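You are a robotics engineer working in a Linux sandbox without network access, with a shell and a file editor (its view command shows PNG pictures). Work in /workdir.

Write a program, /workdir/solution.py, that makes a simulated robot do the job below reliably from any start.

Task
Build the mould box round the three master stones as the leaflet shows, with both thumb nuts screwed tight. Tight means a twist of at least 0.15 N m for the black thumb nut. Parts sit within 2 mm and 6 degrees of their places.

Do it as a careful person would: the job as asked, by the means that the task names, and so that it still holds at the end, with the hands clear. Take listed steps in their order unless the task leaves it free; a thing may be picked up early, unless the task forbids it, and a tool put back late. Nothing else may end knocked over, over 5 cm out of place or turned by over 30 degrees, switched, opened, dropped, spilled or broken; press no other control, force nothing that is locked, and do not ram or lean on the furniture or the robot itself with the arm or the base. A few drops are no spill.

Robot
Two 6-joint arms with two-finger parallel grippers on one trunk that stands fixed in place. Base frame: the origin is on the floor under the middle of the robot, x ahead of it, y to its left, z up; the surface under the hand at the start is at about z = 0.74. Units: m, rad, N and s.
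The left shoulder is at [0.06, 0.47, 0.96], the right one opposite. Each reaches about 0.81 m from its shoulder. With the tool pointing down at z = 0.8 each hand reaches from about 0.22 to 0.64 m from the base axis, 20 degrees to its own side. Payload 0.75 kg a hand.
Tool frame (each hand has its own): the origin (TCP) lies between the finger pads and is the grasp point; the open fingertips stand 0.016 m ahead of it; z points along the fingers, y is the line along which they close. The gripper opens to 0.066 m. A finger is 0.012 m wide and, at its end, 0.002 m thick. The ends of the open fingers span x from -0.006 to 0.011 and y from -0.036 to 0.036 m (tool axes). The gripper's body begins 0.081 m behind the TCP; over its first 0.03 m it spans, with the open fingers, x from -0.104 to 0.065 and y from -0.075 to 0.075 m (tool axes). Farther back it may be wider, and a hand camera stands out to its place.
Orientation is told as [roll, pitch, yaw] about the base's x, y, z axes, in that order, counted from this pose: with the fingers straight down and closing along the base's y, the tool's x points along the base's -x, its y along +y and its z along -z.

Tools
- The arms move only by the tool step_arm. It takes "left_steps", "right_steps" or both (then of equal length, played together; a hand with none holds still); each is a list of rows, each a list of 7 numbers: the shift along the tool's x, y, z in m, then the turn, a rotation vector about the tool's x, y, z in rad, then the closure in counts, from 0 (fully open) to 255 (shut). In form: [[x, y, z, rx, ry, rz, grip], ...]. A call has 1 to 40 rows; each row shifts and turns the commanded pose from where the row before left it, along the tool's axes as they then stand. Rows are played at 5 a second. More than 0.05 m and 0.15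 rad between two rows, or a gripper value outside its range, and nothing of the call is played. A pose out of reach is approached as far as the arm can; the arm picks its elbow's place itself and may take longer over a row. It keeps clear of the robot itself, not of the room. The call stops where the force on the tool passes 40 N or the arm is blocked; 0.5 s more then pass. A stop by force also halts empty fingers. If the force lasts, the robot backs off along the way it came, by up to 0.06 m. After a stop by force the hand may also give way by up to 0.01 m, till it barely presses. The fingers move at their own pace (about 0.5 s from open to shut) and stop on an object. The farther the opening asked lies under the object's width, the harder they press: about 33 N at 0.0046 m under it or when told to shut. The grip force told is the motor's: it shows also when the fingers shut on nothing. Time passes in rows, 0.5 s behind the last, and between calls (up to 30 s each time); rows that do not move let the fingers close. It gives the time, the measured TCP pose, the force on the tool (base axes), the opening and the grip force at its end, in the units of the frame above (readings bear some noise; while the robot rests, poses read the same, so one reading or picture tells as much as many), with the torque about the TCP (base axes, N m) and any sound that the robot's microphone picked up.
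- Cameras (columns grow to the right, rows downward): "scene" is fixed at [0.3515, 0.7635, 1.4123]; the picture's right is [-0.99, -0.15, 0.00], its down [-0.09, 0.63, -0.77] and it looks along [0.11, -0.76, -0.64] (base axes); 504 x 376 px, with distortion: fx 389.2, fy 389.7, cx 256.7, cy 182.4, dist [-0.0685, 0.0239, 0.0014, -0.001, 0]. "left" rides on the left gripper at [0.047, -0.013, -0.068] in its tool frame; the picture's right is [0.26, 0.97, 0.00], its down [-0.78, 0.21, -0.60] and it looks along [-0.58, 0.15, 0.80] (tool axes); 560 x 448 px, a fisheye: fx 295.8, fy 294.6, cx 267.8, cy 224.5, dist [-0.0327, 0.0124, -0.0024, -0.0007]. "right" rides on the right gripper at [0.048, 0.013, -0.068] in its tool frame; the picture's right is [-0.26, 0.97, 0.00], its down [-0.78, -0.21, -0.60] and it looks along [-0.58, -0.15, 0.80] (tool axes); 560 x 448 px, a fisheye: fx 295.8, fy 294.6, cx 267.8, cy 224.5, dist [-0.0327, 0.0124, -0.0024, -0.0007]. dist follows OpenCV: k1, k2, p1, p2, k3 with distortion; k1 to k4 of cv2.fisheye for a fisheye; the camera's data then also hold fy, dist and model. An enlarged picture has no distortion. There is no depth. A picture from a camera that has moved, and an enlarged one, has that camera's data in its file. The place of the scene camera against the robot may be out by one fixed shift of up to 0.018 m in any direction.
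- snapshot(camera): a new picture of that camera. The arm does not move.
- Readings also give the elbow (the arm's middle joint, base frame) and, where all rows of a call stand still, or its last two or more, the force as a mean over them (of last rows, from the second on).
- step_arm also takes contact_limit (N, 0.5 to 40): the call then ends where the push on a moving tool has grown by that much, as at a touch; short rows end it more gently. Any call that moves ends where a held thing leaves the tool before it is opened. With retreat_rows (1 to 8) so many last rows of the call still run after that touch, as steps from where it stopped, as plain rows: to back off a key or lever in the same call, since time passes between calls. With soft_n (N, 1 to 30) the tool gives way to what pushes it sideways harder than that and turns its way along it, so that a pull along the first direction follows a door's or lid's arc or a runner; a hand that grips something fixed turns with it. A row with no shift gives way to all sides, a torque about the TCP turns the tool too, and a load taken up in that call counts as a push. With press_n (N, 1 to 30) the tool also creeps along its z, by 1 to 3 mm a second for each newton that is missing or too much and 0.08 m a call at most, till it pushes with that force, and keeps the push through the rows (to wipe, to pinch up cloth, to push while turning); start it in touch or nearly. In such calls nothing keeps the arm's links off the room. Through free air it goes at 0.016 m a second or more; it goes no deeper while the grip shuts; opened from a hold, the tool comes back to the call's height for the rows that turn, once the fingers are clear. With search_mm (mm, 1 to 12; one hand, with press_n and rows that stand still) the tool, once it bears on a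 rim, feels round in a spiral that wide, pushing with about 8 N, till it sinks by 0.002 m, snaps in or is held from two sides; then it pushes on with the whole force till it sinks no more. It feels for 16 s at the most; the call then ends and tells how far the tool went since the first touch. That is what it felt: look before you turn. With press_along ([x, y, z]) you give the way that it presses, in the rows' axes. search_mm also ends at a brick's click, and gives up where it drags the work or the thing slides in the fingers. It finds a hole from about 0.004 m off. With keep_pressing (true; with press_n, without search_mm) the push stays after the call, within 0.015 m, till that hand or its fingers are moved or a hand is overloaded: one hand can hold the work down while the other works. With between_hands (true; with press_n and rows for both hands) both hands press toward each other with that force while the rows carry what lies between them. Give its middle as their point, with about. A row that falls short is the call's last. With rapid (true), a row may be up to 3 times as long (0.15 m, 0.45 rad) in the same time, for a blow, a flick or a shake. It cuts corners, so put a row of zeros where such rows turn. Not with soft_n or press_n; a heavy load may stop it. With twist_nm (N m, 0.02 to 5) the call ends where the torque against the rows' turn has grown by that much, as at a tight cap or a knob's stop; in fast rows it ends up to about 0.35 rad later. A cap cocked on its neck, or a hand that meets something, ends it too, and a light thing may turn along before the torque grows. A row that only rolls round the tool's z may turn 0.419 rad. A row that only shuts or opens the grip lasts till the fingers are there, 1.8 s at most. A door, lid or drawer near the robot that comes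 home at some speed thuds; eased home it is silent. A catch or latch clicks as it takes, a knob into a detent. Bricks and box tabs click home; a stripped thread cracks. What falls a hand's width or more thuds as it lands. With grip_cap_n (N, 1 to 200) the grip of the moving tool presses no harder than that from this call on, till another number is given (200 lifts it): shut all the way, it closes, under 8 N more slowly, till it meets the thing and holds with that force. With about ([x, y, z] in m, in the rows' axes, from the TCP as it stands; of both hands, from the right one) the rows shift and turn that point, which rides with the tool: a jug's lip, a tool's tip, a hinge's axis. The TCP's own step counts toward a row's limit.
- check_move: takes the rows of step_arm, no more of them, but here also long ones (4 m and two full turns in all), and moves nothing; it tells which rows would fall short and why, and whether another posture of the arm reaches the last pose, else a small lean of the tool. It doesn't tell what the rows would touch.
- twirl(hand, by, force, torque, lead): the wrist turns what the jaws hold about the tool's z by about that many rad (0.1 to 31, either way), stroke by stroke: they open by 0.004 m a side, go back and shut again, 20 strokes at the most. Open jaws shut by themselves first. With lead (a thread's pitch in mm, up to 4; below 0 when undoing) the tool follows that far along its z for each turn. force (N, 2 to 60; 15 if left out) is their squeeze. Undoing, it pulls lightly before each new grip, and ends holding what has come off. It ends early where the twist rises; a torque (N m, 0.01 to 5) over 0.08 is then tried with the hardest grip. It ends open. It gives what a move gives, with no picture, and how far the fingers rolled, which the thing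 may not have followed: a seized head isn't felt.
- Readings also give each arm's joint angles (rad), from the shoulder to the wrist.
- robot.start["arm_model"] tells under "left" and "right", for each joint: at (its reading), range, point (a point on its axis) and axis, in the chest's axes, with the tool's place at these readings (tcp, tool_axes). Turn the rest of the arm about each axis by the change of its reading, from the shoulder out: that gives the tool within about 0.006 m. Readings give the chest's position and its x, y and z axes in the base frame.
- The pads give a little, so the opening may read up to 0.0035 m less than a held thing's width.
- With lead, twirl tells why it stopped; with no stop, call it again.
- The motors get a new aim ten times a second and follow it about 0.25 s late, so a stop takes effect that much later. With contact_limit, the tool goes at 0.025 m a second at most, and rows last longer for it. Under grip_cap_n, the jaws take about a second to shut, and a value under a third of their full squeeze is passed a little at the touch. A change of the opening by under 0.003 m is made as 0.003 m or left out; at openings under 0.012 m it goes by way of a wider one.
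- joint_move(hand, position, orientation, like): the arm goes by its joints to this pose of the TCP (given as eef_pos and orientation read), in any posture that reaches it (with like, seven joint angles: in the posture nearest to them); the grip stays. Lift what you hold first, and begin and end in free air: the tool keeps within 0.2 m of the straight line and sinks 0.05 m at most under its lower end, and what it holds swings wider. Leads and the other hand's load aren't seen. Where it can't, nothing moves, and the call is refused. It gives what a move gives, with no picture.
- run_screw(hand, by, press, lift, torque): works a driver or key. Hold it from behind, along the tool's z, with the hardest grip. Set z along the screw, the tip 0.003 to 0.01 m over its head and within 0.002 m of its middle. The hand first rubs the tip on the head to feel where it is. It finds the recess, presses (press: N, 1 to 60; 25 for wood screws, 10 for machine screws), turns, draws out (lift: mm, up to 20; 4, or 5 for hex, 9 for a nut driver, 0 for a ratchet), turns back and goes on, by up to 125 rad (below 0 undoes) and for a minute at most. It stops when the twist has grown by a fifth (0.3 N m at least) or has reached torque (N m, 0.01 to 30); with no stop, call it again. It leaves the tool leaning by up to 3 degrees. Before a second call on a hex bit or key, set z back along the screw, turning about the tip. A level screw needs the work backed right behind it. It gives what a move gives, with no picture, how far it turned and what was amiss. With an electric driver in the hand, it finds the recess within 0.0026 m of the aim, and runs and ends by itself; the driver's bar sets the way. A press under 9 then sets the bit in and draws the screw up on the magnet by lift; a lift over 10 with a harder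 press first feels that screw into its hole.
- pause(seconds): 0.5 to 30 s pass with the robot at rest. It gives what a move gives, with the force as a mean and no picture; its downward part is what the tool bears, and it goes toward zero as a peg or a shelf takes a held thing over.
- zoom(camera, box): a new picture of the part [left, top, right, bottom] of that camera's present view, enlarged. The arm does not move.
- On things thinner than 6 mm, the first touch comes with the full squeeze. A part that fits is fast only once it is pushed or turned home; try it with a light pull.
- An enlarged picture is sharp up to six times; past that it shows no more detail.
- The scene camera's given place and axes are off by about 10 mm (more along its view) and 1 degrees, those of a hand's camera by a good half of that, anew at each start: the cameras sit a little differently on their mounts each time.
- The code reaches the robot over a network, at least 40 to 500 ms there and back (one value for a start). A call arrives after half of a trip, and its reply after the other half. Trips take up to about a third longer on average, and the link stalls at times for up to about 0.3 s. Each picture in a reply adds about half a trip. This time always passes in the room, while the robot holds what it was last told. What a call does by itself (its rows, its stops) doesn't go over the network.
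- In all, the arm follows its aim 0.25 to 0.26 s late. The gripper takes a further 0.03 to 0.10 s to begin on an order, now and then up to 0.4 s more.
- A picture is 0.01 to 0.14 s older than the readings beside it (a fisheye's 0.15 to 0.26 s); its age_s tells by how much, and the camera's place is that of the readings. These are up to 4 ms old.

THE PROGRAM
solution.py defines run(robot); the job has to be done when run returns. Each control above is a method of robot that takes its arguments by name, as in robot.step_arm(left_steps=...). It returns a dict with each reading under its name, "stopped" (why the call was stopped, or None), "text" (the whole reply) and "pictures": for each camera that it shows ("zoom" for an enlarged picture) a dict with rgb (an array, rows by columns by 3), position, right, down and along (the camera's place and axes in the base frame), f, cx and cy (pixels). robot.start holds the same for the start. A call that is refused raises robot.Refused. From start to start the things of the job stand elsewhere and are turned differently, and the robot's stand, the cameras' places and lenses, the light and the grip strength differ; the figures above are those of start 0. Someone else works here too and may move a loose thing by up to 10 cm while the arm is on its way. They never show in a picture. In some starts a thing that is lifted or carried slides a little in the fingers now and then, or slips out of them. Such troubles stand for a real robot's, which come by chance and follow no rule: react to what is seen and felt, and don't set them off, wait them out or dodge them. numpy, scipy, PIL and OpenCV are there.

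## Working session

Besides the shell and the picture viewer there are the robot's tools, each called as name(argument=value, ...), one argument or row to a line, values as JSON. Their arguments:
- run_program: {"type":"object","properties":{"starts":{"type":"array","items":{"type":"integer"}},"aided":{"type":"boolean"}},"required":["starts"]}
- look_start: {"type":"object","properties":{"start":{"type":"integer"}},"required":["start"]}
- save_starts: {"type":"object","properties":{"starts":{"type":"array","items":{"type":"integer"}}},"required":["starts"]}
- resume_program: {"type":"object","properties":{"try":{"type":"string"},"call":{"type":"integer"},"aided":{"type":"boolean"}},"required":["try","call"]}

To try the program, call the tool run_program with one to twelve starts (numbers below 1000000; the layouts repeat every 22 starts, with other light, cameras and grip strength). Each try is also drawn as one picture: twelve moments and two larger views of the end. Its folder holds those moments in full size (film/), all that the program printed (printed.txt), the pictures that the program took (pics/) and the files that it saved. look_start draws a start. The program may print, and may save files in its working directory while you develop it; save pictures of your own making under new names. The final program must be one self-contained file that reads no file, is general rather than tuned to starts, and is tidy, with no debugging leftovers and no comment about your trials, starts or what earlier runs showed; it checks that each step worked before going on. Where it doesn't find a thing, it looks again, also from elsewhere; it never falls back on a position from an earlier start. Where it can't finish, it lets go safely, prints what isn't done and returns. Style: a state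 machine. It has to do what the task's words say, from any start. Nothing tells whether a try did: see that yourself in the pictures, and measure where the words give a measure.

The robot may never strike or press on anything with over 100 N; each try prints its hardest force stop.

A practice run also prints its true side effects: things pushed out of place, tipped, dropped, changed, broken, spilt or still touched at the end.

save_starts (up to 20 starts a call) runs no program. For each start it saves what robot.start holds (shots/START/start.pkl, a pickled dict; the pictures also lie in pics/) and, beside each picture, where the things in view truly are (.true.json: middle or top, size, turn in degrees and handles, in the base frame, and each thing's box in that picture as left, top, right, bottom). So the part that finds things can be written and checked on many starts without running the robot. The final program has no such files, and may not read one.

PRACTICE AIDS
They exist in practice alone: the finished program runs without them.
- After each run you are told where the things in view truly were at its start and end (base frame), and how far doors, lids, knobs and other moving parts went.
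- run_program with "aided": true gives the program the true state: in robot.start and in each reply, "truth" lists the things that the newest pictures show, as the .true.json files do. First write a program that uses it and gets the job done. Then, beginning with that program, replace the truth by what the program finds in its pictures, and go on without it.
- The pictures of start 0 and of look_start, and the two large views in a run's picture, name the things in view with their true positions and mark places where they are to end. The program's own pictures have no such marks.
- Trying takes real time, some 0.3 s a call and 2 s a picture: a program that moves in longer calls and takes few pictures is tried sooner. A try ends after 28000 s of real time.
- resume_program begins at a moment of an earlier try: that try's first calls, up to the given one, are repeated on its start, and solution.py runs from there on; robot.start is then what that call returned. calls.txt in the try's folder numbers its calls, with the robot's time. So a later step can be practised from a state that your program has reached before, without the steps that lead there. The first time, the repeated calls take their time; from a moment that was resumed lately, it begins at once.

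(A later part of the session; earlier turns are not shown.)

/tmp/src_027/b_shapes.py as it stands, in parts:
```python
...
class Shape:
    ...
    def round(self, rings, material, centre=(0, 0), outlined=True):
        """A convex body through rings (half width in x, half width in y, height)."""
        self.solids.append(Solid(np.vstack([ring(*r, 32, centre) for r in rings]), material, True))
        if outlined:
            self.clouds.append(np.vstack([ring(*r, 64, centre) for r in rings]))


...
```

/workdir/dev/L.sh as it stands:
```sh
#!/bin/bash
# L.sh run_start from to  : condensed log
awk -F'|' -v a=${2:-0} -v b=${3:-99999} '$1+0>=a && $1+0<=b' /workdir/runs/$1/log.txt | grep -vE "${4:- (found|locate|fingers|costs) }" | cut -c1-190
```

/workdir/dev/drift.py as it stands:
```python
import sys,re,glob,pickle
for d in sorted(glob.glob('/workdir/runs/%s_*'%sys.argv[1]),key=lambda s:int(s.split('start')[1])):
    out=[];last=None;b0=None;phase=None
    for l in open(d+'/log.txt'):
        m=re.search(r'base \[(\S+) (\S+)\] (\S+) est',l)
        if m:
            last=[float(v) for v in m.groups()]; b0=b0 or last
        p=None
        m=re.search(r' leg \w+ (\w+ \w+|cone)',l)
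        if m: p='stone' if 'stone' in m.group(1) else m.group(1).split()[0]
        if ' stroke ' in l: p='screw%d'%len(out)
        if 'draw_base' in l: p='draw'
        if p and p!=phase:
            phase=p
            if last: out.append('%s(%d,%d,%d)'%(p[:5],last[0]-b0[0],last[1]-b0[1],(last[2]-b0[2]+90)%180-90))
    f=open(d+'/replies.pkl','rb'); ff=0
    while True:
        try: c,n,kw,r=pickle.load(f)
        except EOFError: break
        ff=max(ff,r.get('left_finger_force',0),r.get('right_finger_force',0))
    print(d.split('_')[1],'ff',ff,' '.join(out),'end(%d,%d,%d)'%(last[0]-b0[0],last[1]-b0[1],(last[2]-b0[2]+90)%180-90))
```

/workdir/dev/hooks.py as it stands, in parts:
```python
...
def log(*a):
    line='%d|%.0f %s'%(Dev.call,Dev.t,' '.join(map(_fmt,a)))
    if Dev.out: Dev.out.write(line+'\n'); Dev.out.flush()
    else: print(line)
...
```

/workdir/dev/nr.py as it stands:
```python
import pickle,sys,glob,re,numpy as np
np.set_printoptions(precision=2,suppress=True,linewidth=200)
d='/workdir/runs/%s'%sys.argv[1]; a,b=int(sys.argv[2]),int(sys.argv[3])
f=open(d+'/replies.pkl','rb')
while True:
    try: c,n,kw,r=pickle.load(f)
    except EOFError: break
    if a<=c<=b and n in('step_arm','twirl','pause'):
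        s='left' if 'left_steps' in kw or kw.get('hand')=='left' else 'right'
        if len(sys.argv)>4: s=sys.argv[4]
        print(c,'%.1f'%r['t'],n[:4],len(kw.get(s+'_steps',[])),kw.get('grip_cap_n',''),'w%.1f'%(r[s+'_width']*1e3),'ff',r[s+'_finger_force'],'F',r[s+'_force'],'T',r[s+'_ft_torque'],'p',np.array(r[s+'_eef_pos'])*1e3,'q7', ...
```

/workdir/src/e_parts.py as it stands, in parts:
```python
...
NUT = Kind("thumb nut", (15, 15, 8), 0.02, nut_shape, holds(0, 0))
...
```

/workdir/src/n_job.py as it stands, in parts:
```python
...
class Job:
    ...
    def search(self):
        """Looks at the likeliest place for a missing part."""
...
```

run_program(
  starts=[5,7,12,14,16,17,18],
  aided=true,
)

```text
start 5: the program ran to its end; ended at 880 s after 462 calls; force stops 0; side effects: none; picture: runs/029_start5/film.png
truly, at the start (base frame, m): oval master stone middle [0.368, -0.108, 0.758], turned 63.0 degrees; orange sprue cone middle [0.622, 0.181, 0.768], turned -107.0 degrees; round master stone middle [0.42, -0.314, 0.758], turned 151.0 degrees; orange sprue cone middle [0.383, 0.124, 0.768], turned 114.0 degrees; small master stone middle [0.52, -0.382, 0.758], turned -106.0 degrees; orange sprue cone middle [0.452, 0.399, 0.768], turned -170.0 degrees; long white wall middle [0.493, 0.214, 0.774], turned 0.0 degrees; long white wall middle [0.493, 0.259, 0.774], turned 0.0 degrees; teal cross wall middle [0.553, -0.196, 0.771], turned 0.0 degrees; teal cross wall middle [0.553, -0.243, 0.771], turned 0.0 degrees; teal cross wall middle [0.553, -0.29, 0.771], turned 0.0 degrees; teal cross wall middle [0.553, -0.337, 0.771], turned 0.0 degrees; black thumb nut middle [0.45, 0.302, 0.757], turned 97.0 degrees; black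 thumb nut middle [0.635, 0.298, 0.757], turned -5.0 degrees; casting work board middle [0.493, 0.009, 0.754], turned -90.0 degrees; mould box base middle [0.513, 0.009, 0.785], turned -90.0 degrees
truly, at the end (base frame, m): oval master stone middle [0.368, -0.108, 0.758], turned 63.0 degrees; orange sprue cone middle [0.622, 0.181, 0.768], turned -107.0 degrees; round master stone middle [0.42, -0.314, 0.758], turned 151.0 degrees; orange sprue cone middle [0.383, 0.124, 0.768], turned 114.0 degrees; small master stone middle [0.52, -0.382, 0.758], turned -106.0 degrees; orange sprue cone middle [0.452, 0.399, 0.768], turned -170.0 degrees; long white wall middle [0.493, 0.214, 0.774], turned 0.0 degrees; long white wall middle [0.493, 0.259, 0.774], turned 0.0 degrees; teal cross wall middle [0.553, -0.196, 0.771], turned 0.0 degrees; teal cross wall middle [0.553, -0.243, 0.771], turned 0.0 degrees; teal cross wall middle [0.553, -0.29, 0.771], turned 0.0 degrees; teal cross wall middle [0.553, -0.337, 0.771], turned 0.0 degrees; black thumb nut middle [0.51, -0.118, 0.817], turned 79.0 degrees; black thumb nut middle [0.516, 0.151, 0.817], turned 14.0 degrees
The mould box is built and both nuts are tight.
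calls 462 t 879.9 real 1142 seated 2 setbacks 0

start 7: the program ran to its end; ended at 841 s after 429 calls; force stops 0; side effects: none; picture: runs/029_start7/film.png
truly, at the start (base frame, m): oval master stone middle [0.326, -0.295, 0.758], turned -108.0 degrees; orange sprue cone middle [0.59, 0.416, 0.759], turned -52.0 degrees; round master stone middle [0.504, -0.395, 0.757], turned 73.0 degrees; orange sprue cone middle [0.457, 0.417, 0.759], turned -82.0 degrees; small master stone middle [0.3, -0.066, 0.758], turned 134.0 degrees; orange sprue cone middle [0.535, 0.317, 0.768], turned -38.0 degrees; long white wall middle [0.443, 0.214, 0.774], turned 0.0 degrees; long white wall middle [0.443, 0.259, 0.774], turned 0.0 degrees; teal cross wall middle [0.503, -0.196, 0.771], turned 0.0 degrees; teal cross wall middle [0.503, -0.243, 0.771], turned 0.0 degrees; teal cross wall middle [0.503, -0.29, 0.771], turned 0.0 degrees; teal cross wall middle [0.503, -0.337, 0.771], turned 0.0 degrees; black thumb nut middle [0.288, 0.069, 0.755], turned 62.0 degrees; black thumb nut middle [0.354, 0.062, 0.757], turned 94.0 degrees; mould box base middle [0.463, 0.009, 0.785], turned -90.0 degrees; casting work board middle [0.443, 0.009, 0.754], turned -90.0 degrees
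truly, at the end (base frame, m): oval master stone middle [0.326, -0.295, 0.758], turned -108.0 degrees; orange sprue cone middle [0.59, 0.416, 0.759], turned -52.0 degrees; round master stone middle [0.504, -0.397, 0.757], turned 73.0 degrees; orange sprue cone middle [0.457, 0.417, 0.759], turned -82.0 degrees; small master stone middle [0.3, -0.066, 0.758], turned 134.0 degrees; orange sprue cone middle [0.535, 0.317, 0.768], turned -38.0 degrees; long white wall middle [0.443, 0.214, 0.774], turned 0.0 degrees; long white wall middle [0.443, 0.259, 0.774], turned 0.0 degrees; teal cross wall middle [0.503, -0.196, 0.771], turned 0.0 degrees; teal cross wall middle [0.503, -0.243, 0.771], turned 0.0 degrees; teal cross wall middle [0.503, -0.29, 0.771], turned 0.0 degrees; teal cross wall middle [0.503, -0.337, 0.771], turned 0.0 degrees; black thumb nut middle [0.468, -0.125, 0.817], turned -150.0 degrees; black thumb nut middle [0.472, 0.144, 0.817], turned 58.0 degrees
The mould box is built and both nuts are tight.
calls 429 t 840.5 real 1098 seated 2 setbacks 0

start 12: the program ran to its end; ended at 983 s after 539 calls; force stops 0; side effects: none; picture: runs/029_start12/film.png
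truly, at the start (base frame, m): oval master stone middle [0.314, -0.255, 0.758], turned -98.0 degrees; orange sprue cone middle [0.344, -0.015, 0.768], turned -6.0 degrees; round master stone middle [0.308, -0.431, 0.758], turned 14.0 degrees; orange sprue cone middle [0.585, 0.064, 0.768], turned 136.0 degrees; small master stone middle [0.289, -0.15, 0.757], turned -46.0 degrees; orange sprue cone middle [0.288, 0.068, 0.759], turned 130.0 degrees; long white wall middle [0.443, 0.114, 0.774], turned 0.0 degrees; long white wall middle [0.443, 0.159, 0.774], turned 0.0 degrees; teal cross wall middle [0.503, -0.296, 0.771], turned 0.0 degrees; teal cross wall middle [0.503, -0.343, 0.771], turned 0.0 degrees; teal cross wall middle [0.503, -0.39, 0.771], turned 0.0 degrees; teal cross wall middle [0.503, -0.437, 0.771], turned 0.0 degrees; black thumb nut middle [0.287, 0.263, 0.755], turned 158.0 degrees; black thumb nut middle [0.452, 0.295, 0.757], turned 104.0 degrees; mould box base middle [0.463, -0.091, 0.785], turned -90.0 degrees; casting work board middle [0.443, -0.091, 0.754], turned -90.0 degrees
truly, at the end (base frame, m): oval master stone middle [0.314, -0.255, 0.758], turned -98.0 degrees; orange sprue cone middle [0.344, -0.015, 0.768], turned -6.0 degrees; round master stone middle [0.308, -0.431, 0.758], turned 14.0 degrees; orange sprue cone middle [0.585, 0.064, 0.768], turned 136.0 degrees; small master stone middle [0.276, -0.145, 0.754], turned -28.0 degrees; orange sprue cone middle [0.288, 0.068, 0.759], turned 130.0 degrees; long white wall middle [0.443, 0.114, 0.774], turned 0.0 degrees; long white wall middle [0.443, 0.159, 0.774], turned 0.0 degrees; teal cross wall middle [0.503, -0.296, 0.771], turned 0.0 degrees; teal cross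 wall middle [0.503, -0.343, 0.771], turned 0.0 degrees; teal cross wall middle [0.503, -0.39, 0.771], turned 0.0 degrees; teal cross wall middle [0.503, -0.437, 0.771], turned 0.0 degrees; black thumb nut middle [0.475, 0.05, 0.817], turned -122.0 degrees; black thumb nut middle [0.365, -0.196, 0.817], turned -106.0 degrees; mould box base middle [0.42, -0.073, 0.785], turned -114.0 degrees
Setback: the base is not where it was
The mould box is built and both nuts are tight.
calls 539 t 983.1 real 1363 seated 2 setbacks 1

start 14: the program ran to its end; ended at 939 s after 483 calls; force stops 0; side effects: none; picture: runs/029_start14/film.png
truly, at the start (base frame, m): oval master stone middle [0.48, -0.49, 0.758], turned 100.0 degrees; orange sprue cone middle [0.326, 0.08, 0.768], turned 144.0 degrees; round master stone middle [0.341, -0.377, 0.758], turned -101.0 degrees; orange sprue cone middle [0.403, 0.195, 0.768], turned 100.0 degrees; small master stone middle [0.335, -0.058, 0.758], turned -8.0 degrees; orange sprue cone middle [0.508, 0.199, 0.768], turned -134.0 degrees; long white wall middle [0.443, 0.114, 0.774], turned 0.0 degrees; long white wall middle [0.443, 0.159, 0.774], turned 0.0 degrees; teal cross wall middle [0.503, -0.296, 0.771], turned 0.0 degrees; teal cross wall middle [0.503, -0.343, 0.771], turned 0.0 degrees; teal cross wall middle [0.503, -0.39, 0.771], turned 0.0 degrees; teal cross wall middle [0.503, -0.437, 0.771], turned 0.0 degrees; black thumb nut middle [0.378, 0.261, 0.757], turned -109.0 degrees; black thumb nut middle [0.578, 0.268, 0.757], turned 122.0 degrees; casting work board middle [0.443, -0.091, 0.754], turned -90.0 degrees; mould box base middle [0.463, -0.091, 0.785], turned -90.0 degrees
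truly, at the end (base frame, m): oval master stone middle [0.48, -0.49, 0.758], turned 100.0 degrees; orange sprue cone middle [0.326, 0.08, 0.768], turned 144.0 degrees; round master stone middle [0.341, -0.377, 0.758], turned -101.0 degrees; orange sprue cone middle [0.403, 0.195, 0.768], turned 100.0 degrees; small master stone middle [0.335, -0.058, 0.758], turned -8.0 degrees; orange sprue cone middle [0.508, 0.199, 0.768], turned -134.0 degrees; long white wall middle [0.443, 0.114, 0.774], turned 0.0 degrees; long white wall middle [0.443, 0.159, 0.774], turned 0.0 degrees; teal cross wall middle [0.503, -0.296, 0.771], turned 0.0 degrees; teal cross wall middle [0.503, -0.343, 0.771], turned 0.0 degrees; teal cross wall middle [0.503, -0.39, 0.771], turned 0.0 degrees; teal cross wall middle [0.503, -0.437, 0.771], turned 0.0 degrees; black thumb nut middle [0.467, -0.218, 0.817], turned -168.0 degrees; black thumb nut middle [0.471, 0.051, 0.817], turned 42.0 degrees
The mould box is built and both nuts are tight.
calls 483 t 939.3 real 1181 seated 2 setbacks 0

start 16: the program ran to its end; ended at 1047 s after 571 calls; force stops 0; side effects: none; picture: runs/029_start16/film.png
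truly, at the start (base frame, m): oval master stone middle [0.457, -0.395, 0.758], turned -101.0 degrees; orange sprue cone middle [0.538, 0.235, 0.768], turned 37.0 degrees; round master stone middle [0.4, -0.515, 0.758], turned -147.0 degrees; orange sprue cone middle [0.546, 0.193, 0.768], turned -144.0 degrees; small master stone middle [0.427, -0.31, 0.758], turned 161.0 degrees; long white wall middle [0.543, 0.064, 0.774], turned 0.0 degrees; long white wall middle [0.543, 0.109, 0.774], turned 0.0 degrees; teal cross wall middle [0.603, -0.346, 0.771], turned 0.0 degrees; teal cross wall middle [0.603, -0.393, 0.771], turned 0.0 degrees; teal cross wall middle [0.603, -0.44, 0.771], turned 0.0 degrees; teal cross wall middle [0.603, -0.487, 0.771], turned 0.0 degrees; black thumb nut middle [0.478, 0.236, 0.757], turned -47.0 degrees; black thumb nut middle [0.387, -0.127, 0.755], turned 143.0 degrees; casting work board middle [0.543, -0.141, 0.754], turned -90.0 degrees; mould box base middle [0.563, -0.141, 0.785], turned -90.0 degrees
truly, at the end (base frame, m): oval master stone middle [0.457, -0.395, 0.758], turned -101.0 degrees; orange sprue cone middle [0.538, 0.235, 0.768], turned 37.0 degrees; round master stone middle [0.4, -0.515, 0.758], turned -147.0 degrees; orange sprue cone middle [0.546, 0.193, 0.768], turned -144.0 degrees; small master stone middle [0.424, -0.311, 0.758], turned 168.0 degrees; orange sprue cone middle [0.435, -0.012, 0.757], turned -81.0 degrees; long white wall middle [0.543, 0.064, 0.774], turned 0.0 degrees; long white wall middle [0.543, 0.109, 0.774], turned 0.0 degrees; teal cross wall middle [0.603, -0.346, 0.771], turned 0.0 degrees; teal cross wall middle [0.603, -0.393, 0.771], turned 0.0 degrees; teal cross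 wall middle [0.603, -0.44, 0.771], turned 0.0 degrees; teal cross wall middle [0.603, -0.487, 0.771], turned 0.0 degrees; black thumb nut middle [0.539, 0.006, 0.817], turned -53.0 degrees; black thumb nut middle [0.504, -0.26, 0.817], turned -2.0 degrees; mould box base middle [0.522, -0.127, 0.785], turned -97.0 degrees
The mould box is built and both nuts are tight.
calls 571 t 1046.4 real 1425 seated 2 setbacks 0

start 17: the program ran to its end; ended at 1035 s after 545 calls; force stops 0; side effects: none; picture: runs/029_start17/film.png
truly, at the start (base frame, m): oval master stone middle [0.458, -0.281, 0.758], turned -86.0 degrees; orange sprue cone middle [0.534, 0.394, 0.768], turned -18.0 degrees; round master stone middle [0.418, -0.069, 0.758], turned 67.0 degrees; orange sprue cone middle [0.7, 0.333, 0.759], turned -165.0 degrees; small master stone middle [0.429, 0.112, 0.758], turned 29.0 degrees; orange sprue cone middle [0.692, 0.126, 0.768], turned 124.0 degrees; long white wall middle [0.543, 0.214, 0.774], turned 0.0 degrees; long white wall middle [0.543, 0.259, 0.774], turned 0.0 degrees; teal cross wall middle [0.603, -0.196, 0.771], turned 0.0 degrees; teal cross wall middle [0.603, -0.243, 0.771], turned 0.0 degrees; teal cross wall middle [0.603, -0.29, 0.771], turned 0.0 degrees; teal cross wall middle [0.603, -0.337, 0.771], turned 0.0 degrees; black thumb nut middle [0.477, 0.395, 0.757], turned 109.0 degrees; black thumb nut middle [0.388, 0.341, 0.755], turned -128.0 degrees; casting work board middle [0.543, 0.009, 0.754], turned -90.0 degrees; mould box base middle [0.563, 0.009, 0.785], turned -90.0 degrees
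truly, at the end (base frame, m): orange sprue cone middle [0.534, 0.394, 0.768], turned -18.0 degrees; round master stone middle [0.418, -0.069, 0.758], turned 67.0 degrees; orange sprue cone middle [0.7, 0.333, 0.759], turned -165.0 degrees; small master stone middle [0.429, 0.112, 0.758], turned 29.0 degrees; orange sprue cone middle [0.692, 0.126, 0.768], turned 124.0 degrees; long white wall middle [0.543, 0.214, 0.774], turned 0.0 degrees; long white wall middle [0.543, 0.259, 0.774], turned 0.0 degrees; teal cross wall middle [0.603, -0.196, 0.771], turned 0.0 degrees; teal cross wall middle [0.603, -0.243, 0.771], turned 0.0 degrees; teal cross wall middle [0.603, -0.29, 0.771], turned 0.0 degrees; teal cross wall middle [0.603, -0.337, 0.771], turned 0.0 degrees; black thumb nut middle [0.553, 0.149, 0.817], turned 80.0 degrees
The mould box is built and both nuts are tight.
calls 545 t 1035.4 real 1329 seated 2 setbacks 0

start 18: the program ran to its end; ended at 1034 s after 611 calls; force stops 0; side effects: none; picture: runs/029_start18/film.png
truly, at the start (base frame, m): oval master stone middle [0.395, -0.264, 0.758], turned -102.0 degrees; orange sprue cone middle [0.407, 0.186, 0.768], turned -160.0 degrees; round master stone middle [0.473, -0.421, 0.758], turned -90.0 degrees; orange sprue cone middle [0.689, 0.152, 0.768], turned -14.0 degrees; small master stone middle [0.399, -0.039, 0.758], turned 177.0 degrees; orange sprue cone middle [0.609, 0.233, 0.768], turned 112.0 degrees; long white wall middle [0.543, 0.064, 0.774], turned 0.0 degrees; long white wall middle [0.543, 0.109, 0.774], turned 0.0 degrees; teal cross wall middle [0.603, -0.346, 0.771], turned 0.0 degrees; teal cross wall middle [0.603, -0.393, 0.771], turned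 0.0 degrees; teal cross wall middle [0.603, -0.44, 0.771], turned 0.0 degrees; teal cross wall middle [0.603, -0.487, 0.771], turned 0.0 degrees; black thumb nut middle [0.532, 0.24, 0.757], turned -156.0 degrees; black thumb nut middle [0.512, 0.152, 0.757], turned 106.0 degrees; pink box middle [0.648, 0.703, 0.748], turned -4.0 degrees; orange stone middle [0.648, 0.788, 0.749], turned -82.0 degrees
truly, at the end (base frame, m): oval master stone middle [0.395, -0.264, 0.758], turned -102.0 degrees; orange sprue cone middle [0.407, 0.186, 0.768], turned -160.0 degrees; round master stone middle [0.473, -0.421, 0.758], turned -90.0 degrees; orange sprue cone middle [0.689, 0.152, 0.768], turned -14.0 degrees; small master stone middle [0.399, -0.039, 0.758], turned 177.0 degrees; orange sprue cone middle [0.609, 0.233, 0.768], turned 112.0 degrees; long white wall middle [0.543, 0.064, 0.774], turned 0.0 degrees; long white wall middle [0.543, 0.109, 0.774], turned 0.0 degrees; teal cross wall middle [0.603, -0.346, 0.771], turned 0.0 degrees; teal cross wall middle [0.603, -0.393, 0.771], turned 0.0 degrees; teal cross wall middle [0.603, -0.44, 0.771], turned 0.0 degrees; teal cross wall middle [0.603, -0.487, 0.771], turned 0.0 degrees; black thumb nut middle [0.517, -0.269, 0.817], turned 122.0 degrees; black thumb nut middle [0.556, -0.003, 0.817], turned 125.0 degrees
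The mould box is built and both nuts are tight.
calls 611 t 1034.2 real 1370 seated 2 setbacks 0
```

```bash
cd /workdir; cat > dev/N.sh <<'EOF'
#!/bin/bash
# nut digest
grep -E "stroke|twists|NUT|STOPPED|SETBACK|draw |drawn|YAWS" /workdir/runs/$1/log.txt | awk '/stroke|draw /{f=1} f' | sed -E 's/\|[0-9]+ twists//; s/^[0-9]+\|[0-9]+ YAWS /y/; s/\.0\b//g; s/([0-9])\.[0-9]([] ])/\1\2/g' | grep -v "${2:-^y}" | tr '\n' ' ' | cut -c1-${3:-2600}; echo
EOF
chmod +x dev/N.sh; for s in 5 7 12 14; do echo == $s; dev/N.sh 029_start$s; done; python dev/drift.py 029
```

```text
== 5
125|199 stroke right <-0 1 10 tilt170/130 yaw-50> 180.00 138 [9 9 -6 2 10 6 4] 28.80 151 [-2 -1 5 5 2 5 1] 28.40 163 [-0 6 6 7 8 5 9] 28.40 175 [8 -4 9 1 8 7 4] 28.40 187 [9 2 -0 8 8 5 7] 28.40 200 [6 -2 3 8 11 0 8] 28.40 212 [0 3 7 1 5 3 7] 28.40 225 [1 -2 -7 -0 1 8 10] 28.40 238 [3 -1 -0 4 -0 11 4] 28.40 250 [3 10 2 6 9 8 5] 28.40 263 [5 -2 1 9 4 6 9] 28.40 275 [1 -1 -1 8 3 7 6] 28.40 283 [19 19 23] 29.20 289 [44] 28.40 293|534 NUT 6.25 [23 44] True [0 -0 -4 -0 -0 39] 293|534 stroke left <1 3 10 tilt180/0 yaw-120> 180.00 307 [8 -1 2 5 5 2 8] 28.40 319 [-1 2 2 5 4 6 3] 28.40 331 [3 5 4 8 3 3 2] 28.40 343 [8 -2 -1 3 4 8 5] 28.40 355 [2 5 3 6 6 0 -1] 28.40 368 [3 2 8 7 5 2 3] 28.40 381 [4 8 3 7 3 4 6] 28.40 393 [6 6 3 1 8 5 10] 28.40 405 [0 12 12 9 1 7 5] 28.40 417 [5 7 9 -1 3 1 9] 28.40 429 [6 8 11 1 5 9 7] 28.40 442 [1 0 6 0 8 16 18] 28.40 450 [18 1 20] 28.80 456 [39] 28.40 460|872 NUT 6.25 [20 39] True [-0 0 -5 -0 -0 -29] 460|872 == withdraw real 1138 

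== 7
94|153 stroke left <2 2 10 tilt180/0 yaw-130> 180.00 107 [1 2 3 -1 -1 -2 7] 28.90 119 [1 1 -0 0 -3 -1 -4] 28.70 131 [0 1 -1 7 0 -9 0] 28.30 143 [3 -2 2 2 2 3 -0] 28.30 155 [-1 5 5 0 2 5 0] 28.30 167 [0 -1 -0 6 -0 -0 -0] 28.30 179 [-2 4 7 -1 3 -1 -1] 28.30 191 [5 5 5 6 -2 0 -1] 28.30 203 [3 1 -6 2 -0 5 5] 28.30 215 [5 4 -5 -1 2 8 9] 28.30 227 [-0 -2 1 -1 4 0 1] 28.30 239 [10 1 2 5 2 4 12] 28.30 246 [17 22] 29.10 253 [32 45] 28.70 257|484 NUT 6.19 [22 45] True [-0 0 -5 -0 -0 -40] 257|484 stroke right <-2 2 10 tilt180/0 yaw-50> 180.00 272 [1 5 7 3 3 6 4] 28.30 284 [5 0 8 7 3 3 11] 28.30 296 [6 2 -2 3 7 5 3] 28.30 308 [-2 7 4 1 -1 4 2] 28.30 320 [4 4 2 7 -1 4 1] 28.30 332 [6 2 0 8 6 1 7] 28.30 344 [0 2 -2 -2 3 6 2] 28.30 356 [4 8 1 5 2 7 5] 28.30 369 [4 3 5 2 2 5 0] 28.30 381 [6 5 5 9 7 5 7] 28.30 394 [3 1 7 2 4 2 7] 28.30 406 [5 -1 0 5 3 2 4] 28.30 414 [13 31] 28.30 423 [30 29 8 49] 28.30 427|833 NUT 6.23 [31 49] True [-0 -0 -4 -0 0 9] 427|833 == withdraw real 1094 

== 12
119|186 stroke right <-1 3 10 tilt180/0 yaw-60> 180.00 132 [-2 -5 -3 4 1 3 7] 28.80 145 [1 10 9 13 7 0 11] 28.60 158 [3 1 2 4 14 -1 1] 28.50 170 [1 4 7 2 6 1 11] 28.30 183 [9 4 7 6 9 14 5] 28.30 196 [4 -1 6 8 -1 9 -0] 28.30 208 [-0 4 -2 8 5 7 4] 28.30 220 [4 2 2 1 10 7 10] 28.30 232 [-4 4 2 6 9 6 7] 28.30 245 [11 10 2 6 8 7 11] 28.30 257 [4 8 0 4 7 8 6] 28.30 270 [5 4 12 11 8 13 11] 28.30 280 [10 -3 15 32] 29.00 291 [25 33 26 25 14 48] 28.30 295|523 NUT 6.42 [32 48] True [-0 0 -4 -0 -0 30] 295|523 stroke left <-0 -0 10 tilt160/30 yaw-150> 150.00 309 [4 -4 2 0 -4 6] 28.60 321 [2 -9 0 -6 -8 4] 28.50 332 [-0 -8 -0 -5 7 5] 28.30 343 [-6 -3 -5 -2 -1 -3] 28.30 355 [-0 1 -6 1 4 -4] 28.30 366 [-3 9 -10 -7 -6 2] 28.30 378 [3 0 -6 4 -0 -2] 28.30 390 [-2 -8 -6 -6 1 3] 28.30 402 [-7 7 -5 -14 1 -3] 28.30 414 [-4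 -9 -11 -16 5 -1] 28.30 425 [6 12 6 4 0 1] 28.30 436 [-4 -2 -3 1 1 11] 28.30 448 [2 -7 -12 -3 6 -0] 28.30 460 [-1 -2 0 8 6 8] 28.30 471 [1 -6 13 15 25] 28.30 474|873 SETBACK the base is not where it was 489|906 stroke left <-0 -0 10 tilt160/50 yaw-130> 140.00 498 [17 19 24] 29.00 510 [13 29 26 15 1 12] 28.30 522 [9 20 30 24 11 23] 28.30 533 [8 30 21 13 9 13] 28.30 537|976 NUT 0.58 [24 29 30 30] True [-0 -0 -5 0 0 -49] 537|976 == withdraw real 1360 

== 14
121|196 stroke right <-1 3 10 tilt180/0 yaw-60> 180.00 134 [1 11 5 6 -2 8 5] 28.50 146 [2 3 3 -1 1 4 5] 28.50 158 [8 -2 -0 1 11 12 5] 28.50 171 [8 10 4 8 -1 7 6] 28.50 183 [9 7 -0 7 10 6 8] 28.50 196 [5 -5 2 4 4 8 9] 28.50 209 [2 4 2 4 5 9 9] 28.50 221 [1 1 7 3 9 10 7] 28.50 234 [6 4 -1 11 9 0 7] 28.50 246 [6 11 11 2 7 10 8] 28.50 258 [2 3 1 5 5 4 9] 28.50 269 [9 3 6 6 2 20] 28.50 279 [25 28 35 21 38] 28.00 283|533 NUT 6.06 [20 38] True [-0 -0 -4 -0 -0 30] 283|533 stroke left <-1 -0 10 tilt160/20 yaw-160> 130.00 296 [-6 -10 5 8 3] 28.80 307 [4 -2 -14 -2 3] 28.50 317 [-7 -8 -1 -0 2] 29.00 328 [4 2 2 -0 8] 29.00 338 [-4 3 -0 4 9] 28.50 348 [5 -11 -11 -9 -0] 29.00 359 [3 5 -0 3 5] 29.00 369 [-0 8 -11 -1 4] 28.50 380 [-6 -4 -9 2 -6] 28.80 391 [11 2 4 5 4] 29.00 401 [-0 -8 -9 0 2] 28.50 411 [4 -3 -5 -1 -7] 28.80 421 [4 -8 3 12 6] 29.00 432 [-3 -11 1 5 -0] 28.50 443 [1 -12 6 2 9] 28.80 453 [-1 -5 2 5 0] 29.00 464 [-1 -0 9 3 19] 29.00 470 [25] 28.50 477 [37] 28.80 481|931 NUT 6.23 [25 37] True [-0 0 -5 -0 0 -49] 481|931 == withdraw real 1176 

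start5 ff 23.7 screw(1,0,0) screw(-1,3,-1) end(0,8,-1)
start7 ff 24.9 screw(-1,0,0) screw(4,1,-2) end(7,0,-1)
start12 ff 20.6 screw(1,-1,0) screw(2,-1,0) screw(5,5,-1) end(-43,18,-24)
start14 ff 33.7 screw(0,-1,0) screw(3,-2,0) end(6,8,-1)
start16 ff 33.6 screw(1,-1,-1) screw(6,2,-6) end(-21,11,-7)
start17 ff 33.6 screw(-1,0,0) screw(-2,0,-1) draw(8,1,-5) screw(8,1,-5) end(0,1,-4)
start18 ff 33.5 screw(3,-3,-1) screw(11,-2,-6) end(-6,4,-7)
```

```bash
cd /workdir; dev/L.sh 029_start12 448 490 | cut -c1-190; python dev/nr.py 029_start12 461 475
```

```text
448|823 twists [2.8 -7.2 -12.8 -3.2 6.2 -0.4] 28.30
450|831 == turn_nut real 1166
451|831    TRUE [1.0 135.0 54.0] est-true [-2.3 -0.8 6.5] foot/top [46.0 62.0] tilt 0 base [467.0 -86.0] -90.00 est [475.8 -86.5] -0.43
451|831 YAWS [(0.818, 226), (0.817, 8)]
453|834 close in [-0.8 0.7 -1.3 0.1 0.2 -0.1]
460|846 twists [-1.6 -2.1 0.3 8.2 6.7 8.4] 28.30
462|853 == turn_nut real 1202
463|853    TRUE [-0.3 134.0 53.0] est-true [-0.7 0.5 7.5] foot/top [45.0 61.0] tilt 0 base [468.0 -86.0] -91.00 est [476.2 -86.3] -0.57
463|853 YAWS [(0.817, 77), (0.817, 9)]
465|856 close in [-1.0 0.5 -5.5 0.2 0.1 -0.2]
471|867 twists [1.3 -6.1 13.3 15.9 25.6] 28.30
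473|873 == turn_nut real 1233
474|873 SETBACK the base is not where it was
474|873 == recover real 1234
476|877 == check_base real 1235
484|895 == find_base real 1245
489|906 base 0.62 [0.4 -0.1 -0.4]
489|906 == choose real 1251
489|906 == choose_nut real 1251
489|906 stroke left <-0.7 -0.8 10.4 tilt160/50 yaw-130> 140.00
461 847.3 step 2  w44.4 ff 0.1 F [-2.1, 2.0, 0.3] T [0.1, 0.27, -0.07] p [471.   51.9 829.3] q7 -1.438
462 852.9 step 25  w44.4 ff 0.1 F [-11.7, 16.2, -1.1] T [-0.25, -0.14, -0.14] p [474.   51.2 837.6] q7 1.543
464 854.5 step 4  w44.4 ff 0.2 F [2.6, -4.0, -1.8] T [-0.11, -0.03, 0.0] p [471.1  51.4 828.4] q7 1.539
465 855.9 step 4  w44.4 ff 0.1 F [13.9, -18.3, -1.4] T [0.31, 0.2, 0.12] p [472.2  51.5 828.9] q7 1.541
466 857.1 step 2 20 w28.3 ff 19.8 F [-11.6, 16.2, -0.3] T [-0.33, -0.29, -0.1] p [470.6  51.3 827.9] q7 1.539
467 859.0 step 7  w28.3 ff 20.4 F [10.2, -14.4, -0.1] T [0.38, 0.1, 0.15] p [471.   51.8 826.1] q7 1.096
468 861.0 step 7  w28.3 ff 20.2 F [3.9, -4.9, 0.2] T [0.14, -0.07, -0.01] p [470.   52.3 824.5] q7 0.536
469 863.0 step 7  w28.3 ff 20.4 F [0.5, 0.5, -0.2] T [-0.42, -0.39, 0.16] p [468.6  52.7 822.9] q7 -0.117
470 864.9 step 7  w28.5 ff 20.3 F [-13.3, 10.5, 0.1] T [-0.03, -0.53, 0.35] p [470.1  55.9 822.8] q7 -0.735
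471 866.9 step 7  w28.3 ff 20.2 F [-1.4, 2.5, 1.4] T [-0.28, -0.23, 0.38] p [471.9  55.7 823.6] q7 -1.225
472 868.2 step 2  w44.4 ff 0.1 F [6.9, -5.5, -2.4] T [0.11, 0.01, -0.01] p [470.3  54.6 823. ] q7 -1.241
473 873.4 step 23  w44.4 ff 0.0 F [-11.2, 16.7, -1.4] T [-0.35, -0.08, -0.15] p [474.   51.8 836. ] q7 1.539
475 874.7 step 2  w56.4 ff 0.1 F [10.5, -14.6, 0.3] T [0.38, 0.12, 0.13] p [473.7  51.2 834.9] q7 1.539
```

```bash
cd /workdir; for s in 16 17 18; do echo == $s; dev/N.sh 029_start$s; grep -A12 " draw " runs/029_start$s/log.txt | cut -c1-150 | grep -v "=="; done
```

```text
== 16
37|70 draw right <-69 0 11 tilt168/90 yaw-90> 0.15 [-24 6 0] 47|90 drawn [-19 4 0 0 -0 -0] 20.40 118|204 stroke right <-1 3 10 tilt180/0 yaw-70> 180.00 130 [1 4 4 7 4 0 9] 28.40 143 [1 -1 6 3 5 4 6] 28.40 155 [4 6 5 5 4 2 7] 28.40 167 [2 1 3 -2 6 3 5] 28.40 179 [7 -1 4 7 0 7 10] 28.20 191 [7 6 7 8 6 2 2] 28.40 203 [5 9 -0 7 13 7 10] 28.40 215 [4 7 1 8 5 4 8] 28.40 227 [5 5 -2 5 0 2 8] 28.40 239 [-0 -0 0 6 3 -0 3] 28.40 251 [7 3 4 1 -1 2 2] 28.40 263 [1 5 2 6 1 10 20] 28.40 269 [36] 28.00 273|529 NUT 6.02 [20 36] True [-0 -0 -4 0 0 20] 273|529 stroke right <-0 -5 9 tilt142/80 yaw-100> 70.00 282 [-2 0 -3] 28.80 290 [-11 -8 -9] 28.40 299 [-0 -3 -8] 29.00 307 [-11 -4 -0] 28.80 316 [-4 -2 -0] 28.40 325 [-12 0 -6] 29.00 333 [-1 -7 -3] 28.80 342 [-6 1 -4] 28.40 351 [-6 4 -1] 29.00 360 [-7 -2 1] 28.80 369 [-3 -8 2] 28.40 377 [-6 1 -5] 29.00 386 [11 -1 -6] 28.80 394 [-6 1 1] 28.40 403 [-4 0 -0] 28.80 412 [-8 -1 -7] 29.00 421 [-11 -4 -8] 28.40 429 [-9 -9 -5] 28.80 437 [-8 -3 -2] 29.00 445 [-1 -4 -5] 28.40 453 [-8 -8 -4] 28.80 461 [-5 -5 -0] 29.00 470 [3 -1 -5] 28.40 479 [-15 -7 -3] 28.80 487 [-5 -15 -3] 29.00 495 [2 -2 -6] 28.40 504 [-13 7 -9] 28.80 513 [-12 -4 -4] 29.00 521 [-5 5 -9] 28.40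 530 [-6 -9 -6] 28.80 539 [-5 -6 -0] 29.00 548 [14 17 6] 29.00 555 [19 22] 28.60 565 [23 8 18 43] 28.20 569|1038 NUT 6.46 [22 43] True [1 0 -4 -0 -0 -49] 569|1038 == withdraw real 1422 

37|70 draw right <-69.9 0.8 11.8 tilt168/90 yaw-90> 0.15 [-24.1 6.8 0.0]
40|78 locate fit(n500 s0.67 [-1.3 1.3 0.2 0.1 -0.0 -0.0]) [562.2 -141.6 1.1]
42|82 close in [1.1 1.0 -0.5 0.2 -0.2 -0.1]
43|82 locate fit(n437 s0.59 [-0.8 0.3 -0.3 0.0 -0.2 -0.0]) [562.0 -141.8 0.8]
45|86 close in [0.4 -0.3 1.5 0.1 -0.1 -0.0]
46|87 width 20.40
47|90 drawn [-19.4 4.2 0.1 0.2 -0.7 -0.4] 20.40
52|97 locate fit(n530 s0.70 [-0.4 -1.2 0.3 0.0 0.1 -0.3]) [542.5 -139.0 -4.3]
52|97 found cone <452.2 -11.8 768.4 tilt0/83 yaw-0> 3.02
52|97 costs thumb nut [[4.6 3.8] [4.4 6.4]]
== 17
37|64 draw left <-69 29 11 tilt168/-90 yaw90> 2.48 [-25 -0 0] 49|90 drawn [-18 3 -0 -0 -0 0] 20.50 137|229 stroke right <0 -1 10 tilt160/100 yaw-80> 130.00 150 [8 -3 10 3 2] 28.80 161 [4 2 8 8 4] 29.10 172 [4 5 6 5 7] 28.50 183 [8 0 8 3 2] 28.80 194 [6 -8 1 -0 -1] 29.10 205 [2 7 3 -5 3] 28.50 215 [-1 1 8 3 8] 28.80 226 [1 4 5 3 0] 29.10 236 [4 6 6 -3 0] 28.50 246 [4 3 5 9 2] 28.50 256 [2 -0 3 3 -0] 29.10 267 [5 0 6 4 3] 28.50 277 [7 -9 4 6 4] 28.50 288 [3 1 1 -7 -5] 29.10 298 [4 2 12 7 4] 28.80 309 [-5 -3 3 -3 2] 28.50 319 [-2 1 2 15 14] 29.10 325 [37] 28.50 335 [28 20 8 39] 28.20 339|616 NUT 6.29 [37 39] True [-0 -0 -4 -0 0 40] 339|616 stroke left <0 1 10 tilt170/50 yaw-130> 170.00 353 [1 5 -4 -3 1 2 -1] 28.50 366 [0 -1 2 -0 4 2 -4] 29.10 379 [4 -4 10 4 9 5 3] 28.50 391 [-0 2 3 -1 6 3 0] 28.80 404 [4 -2 6 6 5 8 4] 29.10 416 [1 -4 -2 -1 4 -1 -0] 28.50 429 [0 0 -3 -0 1 -0 7] 28.80 442 [-2 -2 2 0 5 3 3] 29.10 455 [-0 -5 0 -2 -1 -0 0] 28.50 468 [0 -0 -0 4 1 6 7] 29.10 481 [-6 0 2 0 5 -0 2] 28.50 494 [-2 1 1 3 2 -1 3] 28.80 504|958 NUT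 5.67 [] True [-0 0 -4 0 -0 -40] 504|958 draw left <-69 29 11 tilt168/-90 yaw90> 1.72 [-14 -5 0] 514|977 drawn [-9 -1 0 -0 -0 1] 20.50 519|985 stroke left <-0 -0 10 tilt160/40 yaw-140> 140.00 529 [-0 -6 -4 -2 22] 28.50 539 [19 26 23 8 39] 28.20 543|1028 NUT 0.49 [22 39] True [-0 0 -4 -0 0 -40] 543|1028 == withdraw real 1325 

37|64 draw left <-69.9 29.2 11.8 tilt168/-90 yaw90> 2.48 [-25.0 -0.5 0.0]
42|78 locate fit(n573 s0.64 [-1.1 1.1 -0.6 -0.0 -0.4 0.0]) [567.6 11.1 4.6]
44|82 close in [-0.3 -0.1 -2.4 0.3 0.0 0.0]
45|82 locate fit(n556 s0.51 [-0.1 0.5 -1.6 -0.3 -0.6 -0.0]) [567.4 11.4 5.1]
47|86 close in [0.1 -0.7 2.5 -0.3 -0.0 -0.1]
48|87 width 20.50
49|90 drawn [-18.5 3.3 -0.2 -0.3 -0.4 0.7] 20.50
54|98 locate fit(n485 s0.74 [-0.6 -0.4 0.4 -0.0 0.1 0.7]) [549.8 15.2 17.1]
54|98 found round stone <421.9 -69.6 757.2 tilt0/-97 yaw0> 4.47
54|98 costs thumb nut [[4.1 6.3] [3.6 5.9]]
--
504|958 draw left <-69.9 29.2 11.8 tilt168/-90 yaw90> 1.72 [-14.5 -5.6 0.0]
507|966 locate fit(n548 s0.67 [-0.2 0.2 -0.1 0.1 -0.1 0.0]) [557.4 15.9 -60.1]
509|970 close in [-1.6 1.5 -1.6 0.1 -0.2 0.2]
510|970 locate fit(n561 s0.50 [0.3 0.7 -1.3 -0.1 -0.4 -0.0]) [557.5 16.1 -60.0]
512|973 close in [0.1 -1.0 3.2 -0.2 -0.2 -0.3]
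513|974 width 20.50
514|977 drawn [-9.2 -1.9 0.0 -0.1 -0.4 1.2] 20.50
519|985 locate fit(n473 s0.75 [-0.9 -0.6 -0.2 0.0 0.1 1.0]) [550.0 14.8 -42.3]
519|985 found round stone <421.6 -69.5 757.2 tilt0/-101 yaw-0> 4.22
519|985 stroke left <-0.8 -0.7 10.4 tilt160/40 yaw-140> 140.00
== 18
37|70 draw right <-69 0 11 tilt168/90 yaw-90> 0.14 [-24 6 0] 45|86 drawn [-20 2 0 -0 -0 -0] 20.40 150|244 stroke right <-1 3 10 tilt180/0 yaw-70> 180.00 163 [4 -1 1 7 1 4 6] 28.30 175 [2 0 5 -1 -2 3 1] 28.30 187 [-1 2 3 -3 3 10 6] 28.30 200 [-2 -0 8 6 -2 -1 4] 28.30 212 [-7 4 8 -0 2 2 7] 28.30 224 [2 -4 3 5 8 5 5] 28.30 236 [-4 3 -0 3 1 6 1] 28.30 248 [4 7 -0 0 6 -0 3] 28.30 260 [4 1 6 2 3 7 4] 28.30 272 [-0 2 -1 11 2 2 3] 28.30 285 [1 5 -2 12 6 10 4] 28.30 297 [-4 3 -0 10 12 16 37] 28.60 307 [26 32 23 14 55] 28.30 311|557 NUT 6.10 [37 55] True [-0 0 -4 -0 -0 19] 311|557 stroke right <-0 -5 9 tilt142/80 yaw-100> 70.00 320 [-9 0 -7] 28.60 329 [-2 -8 -5] 29.10 337 [-3 1 11] 28.60 345 [-5 -1 -7] 28.60 354 [-7 -4 -5] 29.10 362 [-7 6 -1] 28.60 370 [-4 -5 0] 28.60 379 [-9 -4 -7] 29.10 387 [-9 1 2] 28.80 396 [-5 -3 -7] 28.30 405 [1 4 3] 29.10 414 [3 -4 -0] 28.80 422 [-0 -0 -8] 28.30 431 [-0 -0 -3] 28.80 439 [-0 -4 -3] 29.10 448 [-10 -10 0] 28.30 457 [-6 -3 -0] 28.80 465 [1 -11 -3] 29.10 474 [-2 -3 -3] 28.60 482 [-7 -5 0] 28.60 491 [-4 -1 0] 29.10 500 [-4 -0 -5] 28.60 508 [-15 -5 -3] 28.60 516 [-6 -6 -12] 29.10 524 [-11 -2 -6] 28.60 533 [-4 1 3] 28.30 542 [-5 -3 -11] 29.10 551 [-1 -8 0] 28.80 560 [-7 -6 2] 28.30 568 [-1 -2 -3] 28.80 576 [-3 -1 -4] 29.10 584 [19 21] 28.60 596 [17 9 11 32 26 10] 28.80 605 [30 10 6 37] 28.30 609|1026 NUT 6.38 [21 32 37] True [-0 -0 -5 -0 -0 -39] 609|1026 == withdraw real 1366 

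37|70 draw right <-69.9 0.8 11.8 tilt168/90 yaw-90> 0.14 [-24.0 6.8 0.0]
40|78 locate fit(n504 s0.67 [-1.2 0.7 1.1 -0.1 -0.1 -0.0]) [560.3 -142.5 -1.4]
41|80 close in [-0.6 -0.3 -0.4 0.2 0.2 0.1]
42|80 locate fit(n441 s0.61 [-0.9 0.0 -0.5 -0.0 -0.1 -0.1]) [560.0 -142.8 -1.9]
43|82 close in [0.2 -0.7 1.0 -0.1 0.1 -0.3]
44|83 width 20.40
45|86 drawn [-20.0 2.8 0.1 -0.1 -0.4 -0.6] 20.40
50|93 locate fit(n514 s0.72 [-2.0 -0.7 0.2 -0.0 0.0 -0.9]) [539.7 -141.6 -16.8]
50|93 found small stone <396.4 -39.3 756.7 tilt0/96 yaw86> 3.40
50|93 costs thumb nut [[4.5 5.9] [4.5 5.9]]
```

```bash
cd /workdir; python - <<'EOF'
import re,glob,numpy as np
E=[]
for f in glob.glob('runs/02[79]_*/log.txt'):
    for l in open(f):
        m=re.search(r'close in \[(.*)\]',l)
        if m: E.append([float(v) for v in m.group(1).split()])
E=np.array(E); print(len(E))
for name,v in (('z',E[:,2]),('xy',np.hypot(E[:,0],E[:,1]))):
    print(name,np.percentile(v,[0,0.5,2,10,50,90,98,99.5,100]).round(1))
EOF
grep -h -B3 "close in \[[^ ]* [^ ]* -[3-9]" runs/029_*/log.txt | grep "close in" | head -20; python dev/nr.py 029_start12 426 429;python dev/nr.py 029_start12 438 442; python dev/nr.py 029_start12 450 454
```

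```text
1001
z [-5.7 -4.5 -3.1 -1.4 -0.1  1.2  3.1  4.9 12.3]
xy [0.  0.1 0.1 0.3 0.7 1.4 2.5 4.5 7.3]
302|541 close in [-0.2 1.0 -5.3 0.5 0.1 -0.1]
314|564 close in [-1.6 1.2 -3.0 0.2 0.4 -0.0]
371|675 close in [-0.1 1.7 -3.9 0.1 0.1 -0.1]
395|721 close in [-0.8 1.3 -3.9 0.3 0.2 -0.1]
407|744 close in [-1.1 0.3 -3.1 0.1 0.2 0.1]
441|811 close in [0.1 0.9 -3.0 0.0 0.1 0.2]
465|856 close in [-1.0 0.5 -5.5 0.2 0.1 -0.2]
475|924 close in [0.1 0.0 -3.1 -0.0 -0.2 -0.2]
282|515 close in [-0.6 -0.4 -4.5 -0.0 0.2 -0.2]
325|579 close in [-0.7 -0.8 -4.6 -0.1 0.4 -0.1]
426 780.6 step 2  w44.4 ff 0.1 F [-1.9, 2.2, -0.3] T [-0.02, -0.16, 0.02] p [468.4  52.7 825.6] q7 -1.442
427 786.1 step 25  w44.4 ff 0.2 F [7.4, -9.6, -0.6] T [0.26, 0.06, 0.04] p [471.1  51.4 830.7] q7 1.543
429 787.7 step 4  w44.4 ff 0.1 F [-10.4, 12.6, -2.1] T [-0.25, -0.25, -0.18] p [470.   49.7 833.9] q7 1.552
438 807.8 step 25  w44.4 ff 0.1 F [-12.6, 16.7, -1.2] T [-0.24, -0.27, -0.12] p [470.5  49.3 836.4] q7 1.548
440 809.3 step 4  w44.4 ff 0.2 F [-11.6, 15.3, -1.1] T [-0.15, -0.18, -0.12] p [471.7  49.2 837.6] q7 1.545
441 810.6 step 4  w44.4 ff 0.2 F [12.0, -13.8, -0.9] T [0.22, 0.25, 0.14] p [471.6  50.9 831.4] q7 1.548
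442 811.8 step 2 20 w28.3 ff 20.4 F [2.8, -4.8, -0.5] T [0.14, -0.11, 0.01] p [471.4  50.6 831.1] q7 1.546
450 830.7 step 25  w44.4 ff 0.1 F [-12.9, 16.5, -0.8] T [-0.26, -0.26, -0.17] p [471.6  48.7 836.4] q7 1.543
452 832.3 step 4  w44.4 ff 0.0 F [-3.9, 7.0, -1.9] T [-0.16, 0.0, -0.06] p [472.   53.4 833.5] q7 1.548
453 833.6 step 4  w44.4 ff 0.1 F [8.9, -10.9, -0.3] T [0.21, 0.18, 0.13] p [471.7  51.6 834.7] q7 1.539
454 834.8 step 2 20 w28.3 ff 20.1 F [12.4, -15.6, 0.8] T [0.09, 0.34, 0.11] p [471.7  51.5 834.7] q7 1.543
```

```bash
cd /workdir; dev/L.sh 029_start17 494 504 | cut -c1-190; python dev/nr.py 029_start17 494 502
```

```text
494|940 twists [-2.1 1.6 1.7 3.6 2.1 -1.1 3.8] 28.80
496|949 == turn_nut real 1235
497|949    TRUE [-1.4 135.2 53.0] est-true [-2.0 -0.5 7.2] foot/top [45.0 61.0] tilt 0 base [554.0 14.0] -94.00 est [557.6 16.0] -3.28
497|949 YAWS [(0.817, 323), (0.817, 272)]
499|952 close in [5.9 -4.3 12.3 -1.0 -1.6 0.0]
500|954 == check_nut real 1239
504|958 sight thumb nut [-0.4 0.4 -5.9 -0.1 -0.1 0.0] 0.83
504|958    TRUE [-1.4 135.2 53.0] est-true [1.0 -0.7 1.3] foot/top [45.0 61.0] tilt 0 base [554.0 14.0] -94.00 est [557.4 15.7] -3.43
504|958 YAWS [(0.817, 323), (0.817, 272)]
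504|958 NUT 5.67 [] True [-0.4 0.0 -4.7 0.1 -0.1 -40.0]
504|958 == choose real 1242
504|958 == draw_base real 1242
504|958 draw left <-69.9 29.2 11.8 tilt168/-90 yaw90> 1.72 [-14.5 -5.6 0.0]
494 940.4 step 4  w28.8 ff 17.9 F [-31.9, 17.1, -0.5] T [-0.12, -0.27, 0.09] p [561.  147.1 836.2] q7 -1.621
495 942.5 step 2  w43.8 ff 0.1 F [-11.0, 6.3, -1.7] T [-0.17, -0.3, 0.03] p [561.  147.  836.5] q7 -1.621
496 948.7 step 28  w43.8 ff 0.1 F [-25.5, 17.9, -2.2] T [-0.19, -0.43, -0.08] p [565.4 149.8 841.9] q7 1.47
498 950.4 step 4  w43.8 ff 0.1 F [-20.7, 15.4, -3.1] T [-0.23, -0.37, -0.05] p [568.1 149.  838.9] q7 1.457
499 951.8 step 4  w43.8 ff 0.1 F [-26.6, 18.9, -1.6] T [-0.25, -0.37, -0.05] p [570.3 147.5 845.5] q7 1.45
500 954.2 step 2 20 w0.0 ff 0.1 F [-18.2, 13.2, -0.6] T [-0.24, -0.22, -0.09] p [570.6 147.2 846. ] q7 1.45
501 955.9 step 2  w43.8 ff 0.1 F [-19.8, 14.8, -2.2] T [-0.23, -0.37, -0.08] p [570.1 147.7 846.2] q7 1.45
502 957.5 step 5  w43.8 ff 0.1 F [-10.9, 6.9, 0.5] T [-0.02, -0.06, 0.02] p [574.4 144.3 873.9] q7 1.436
```

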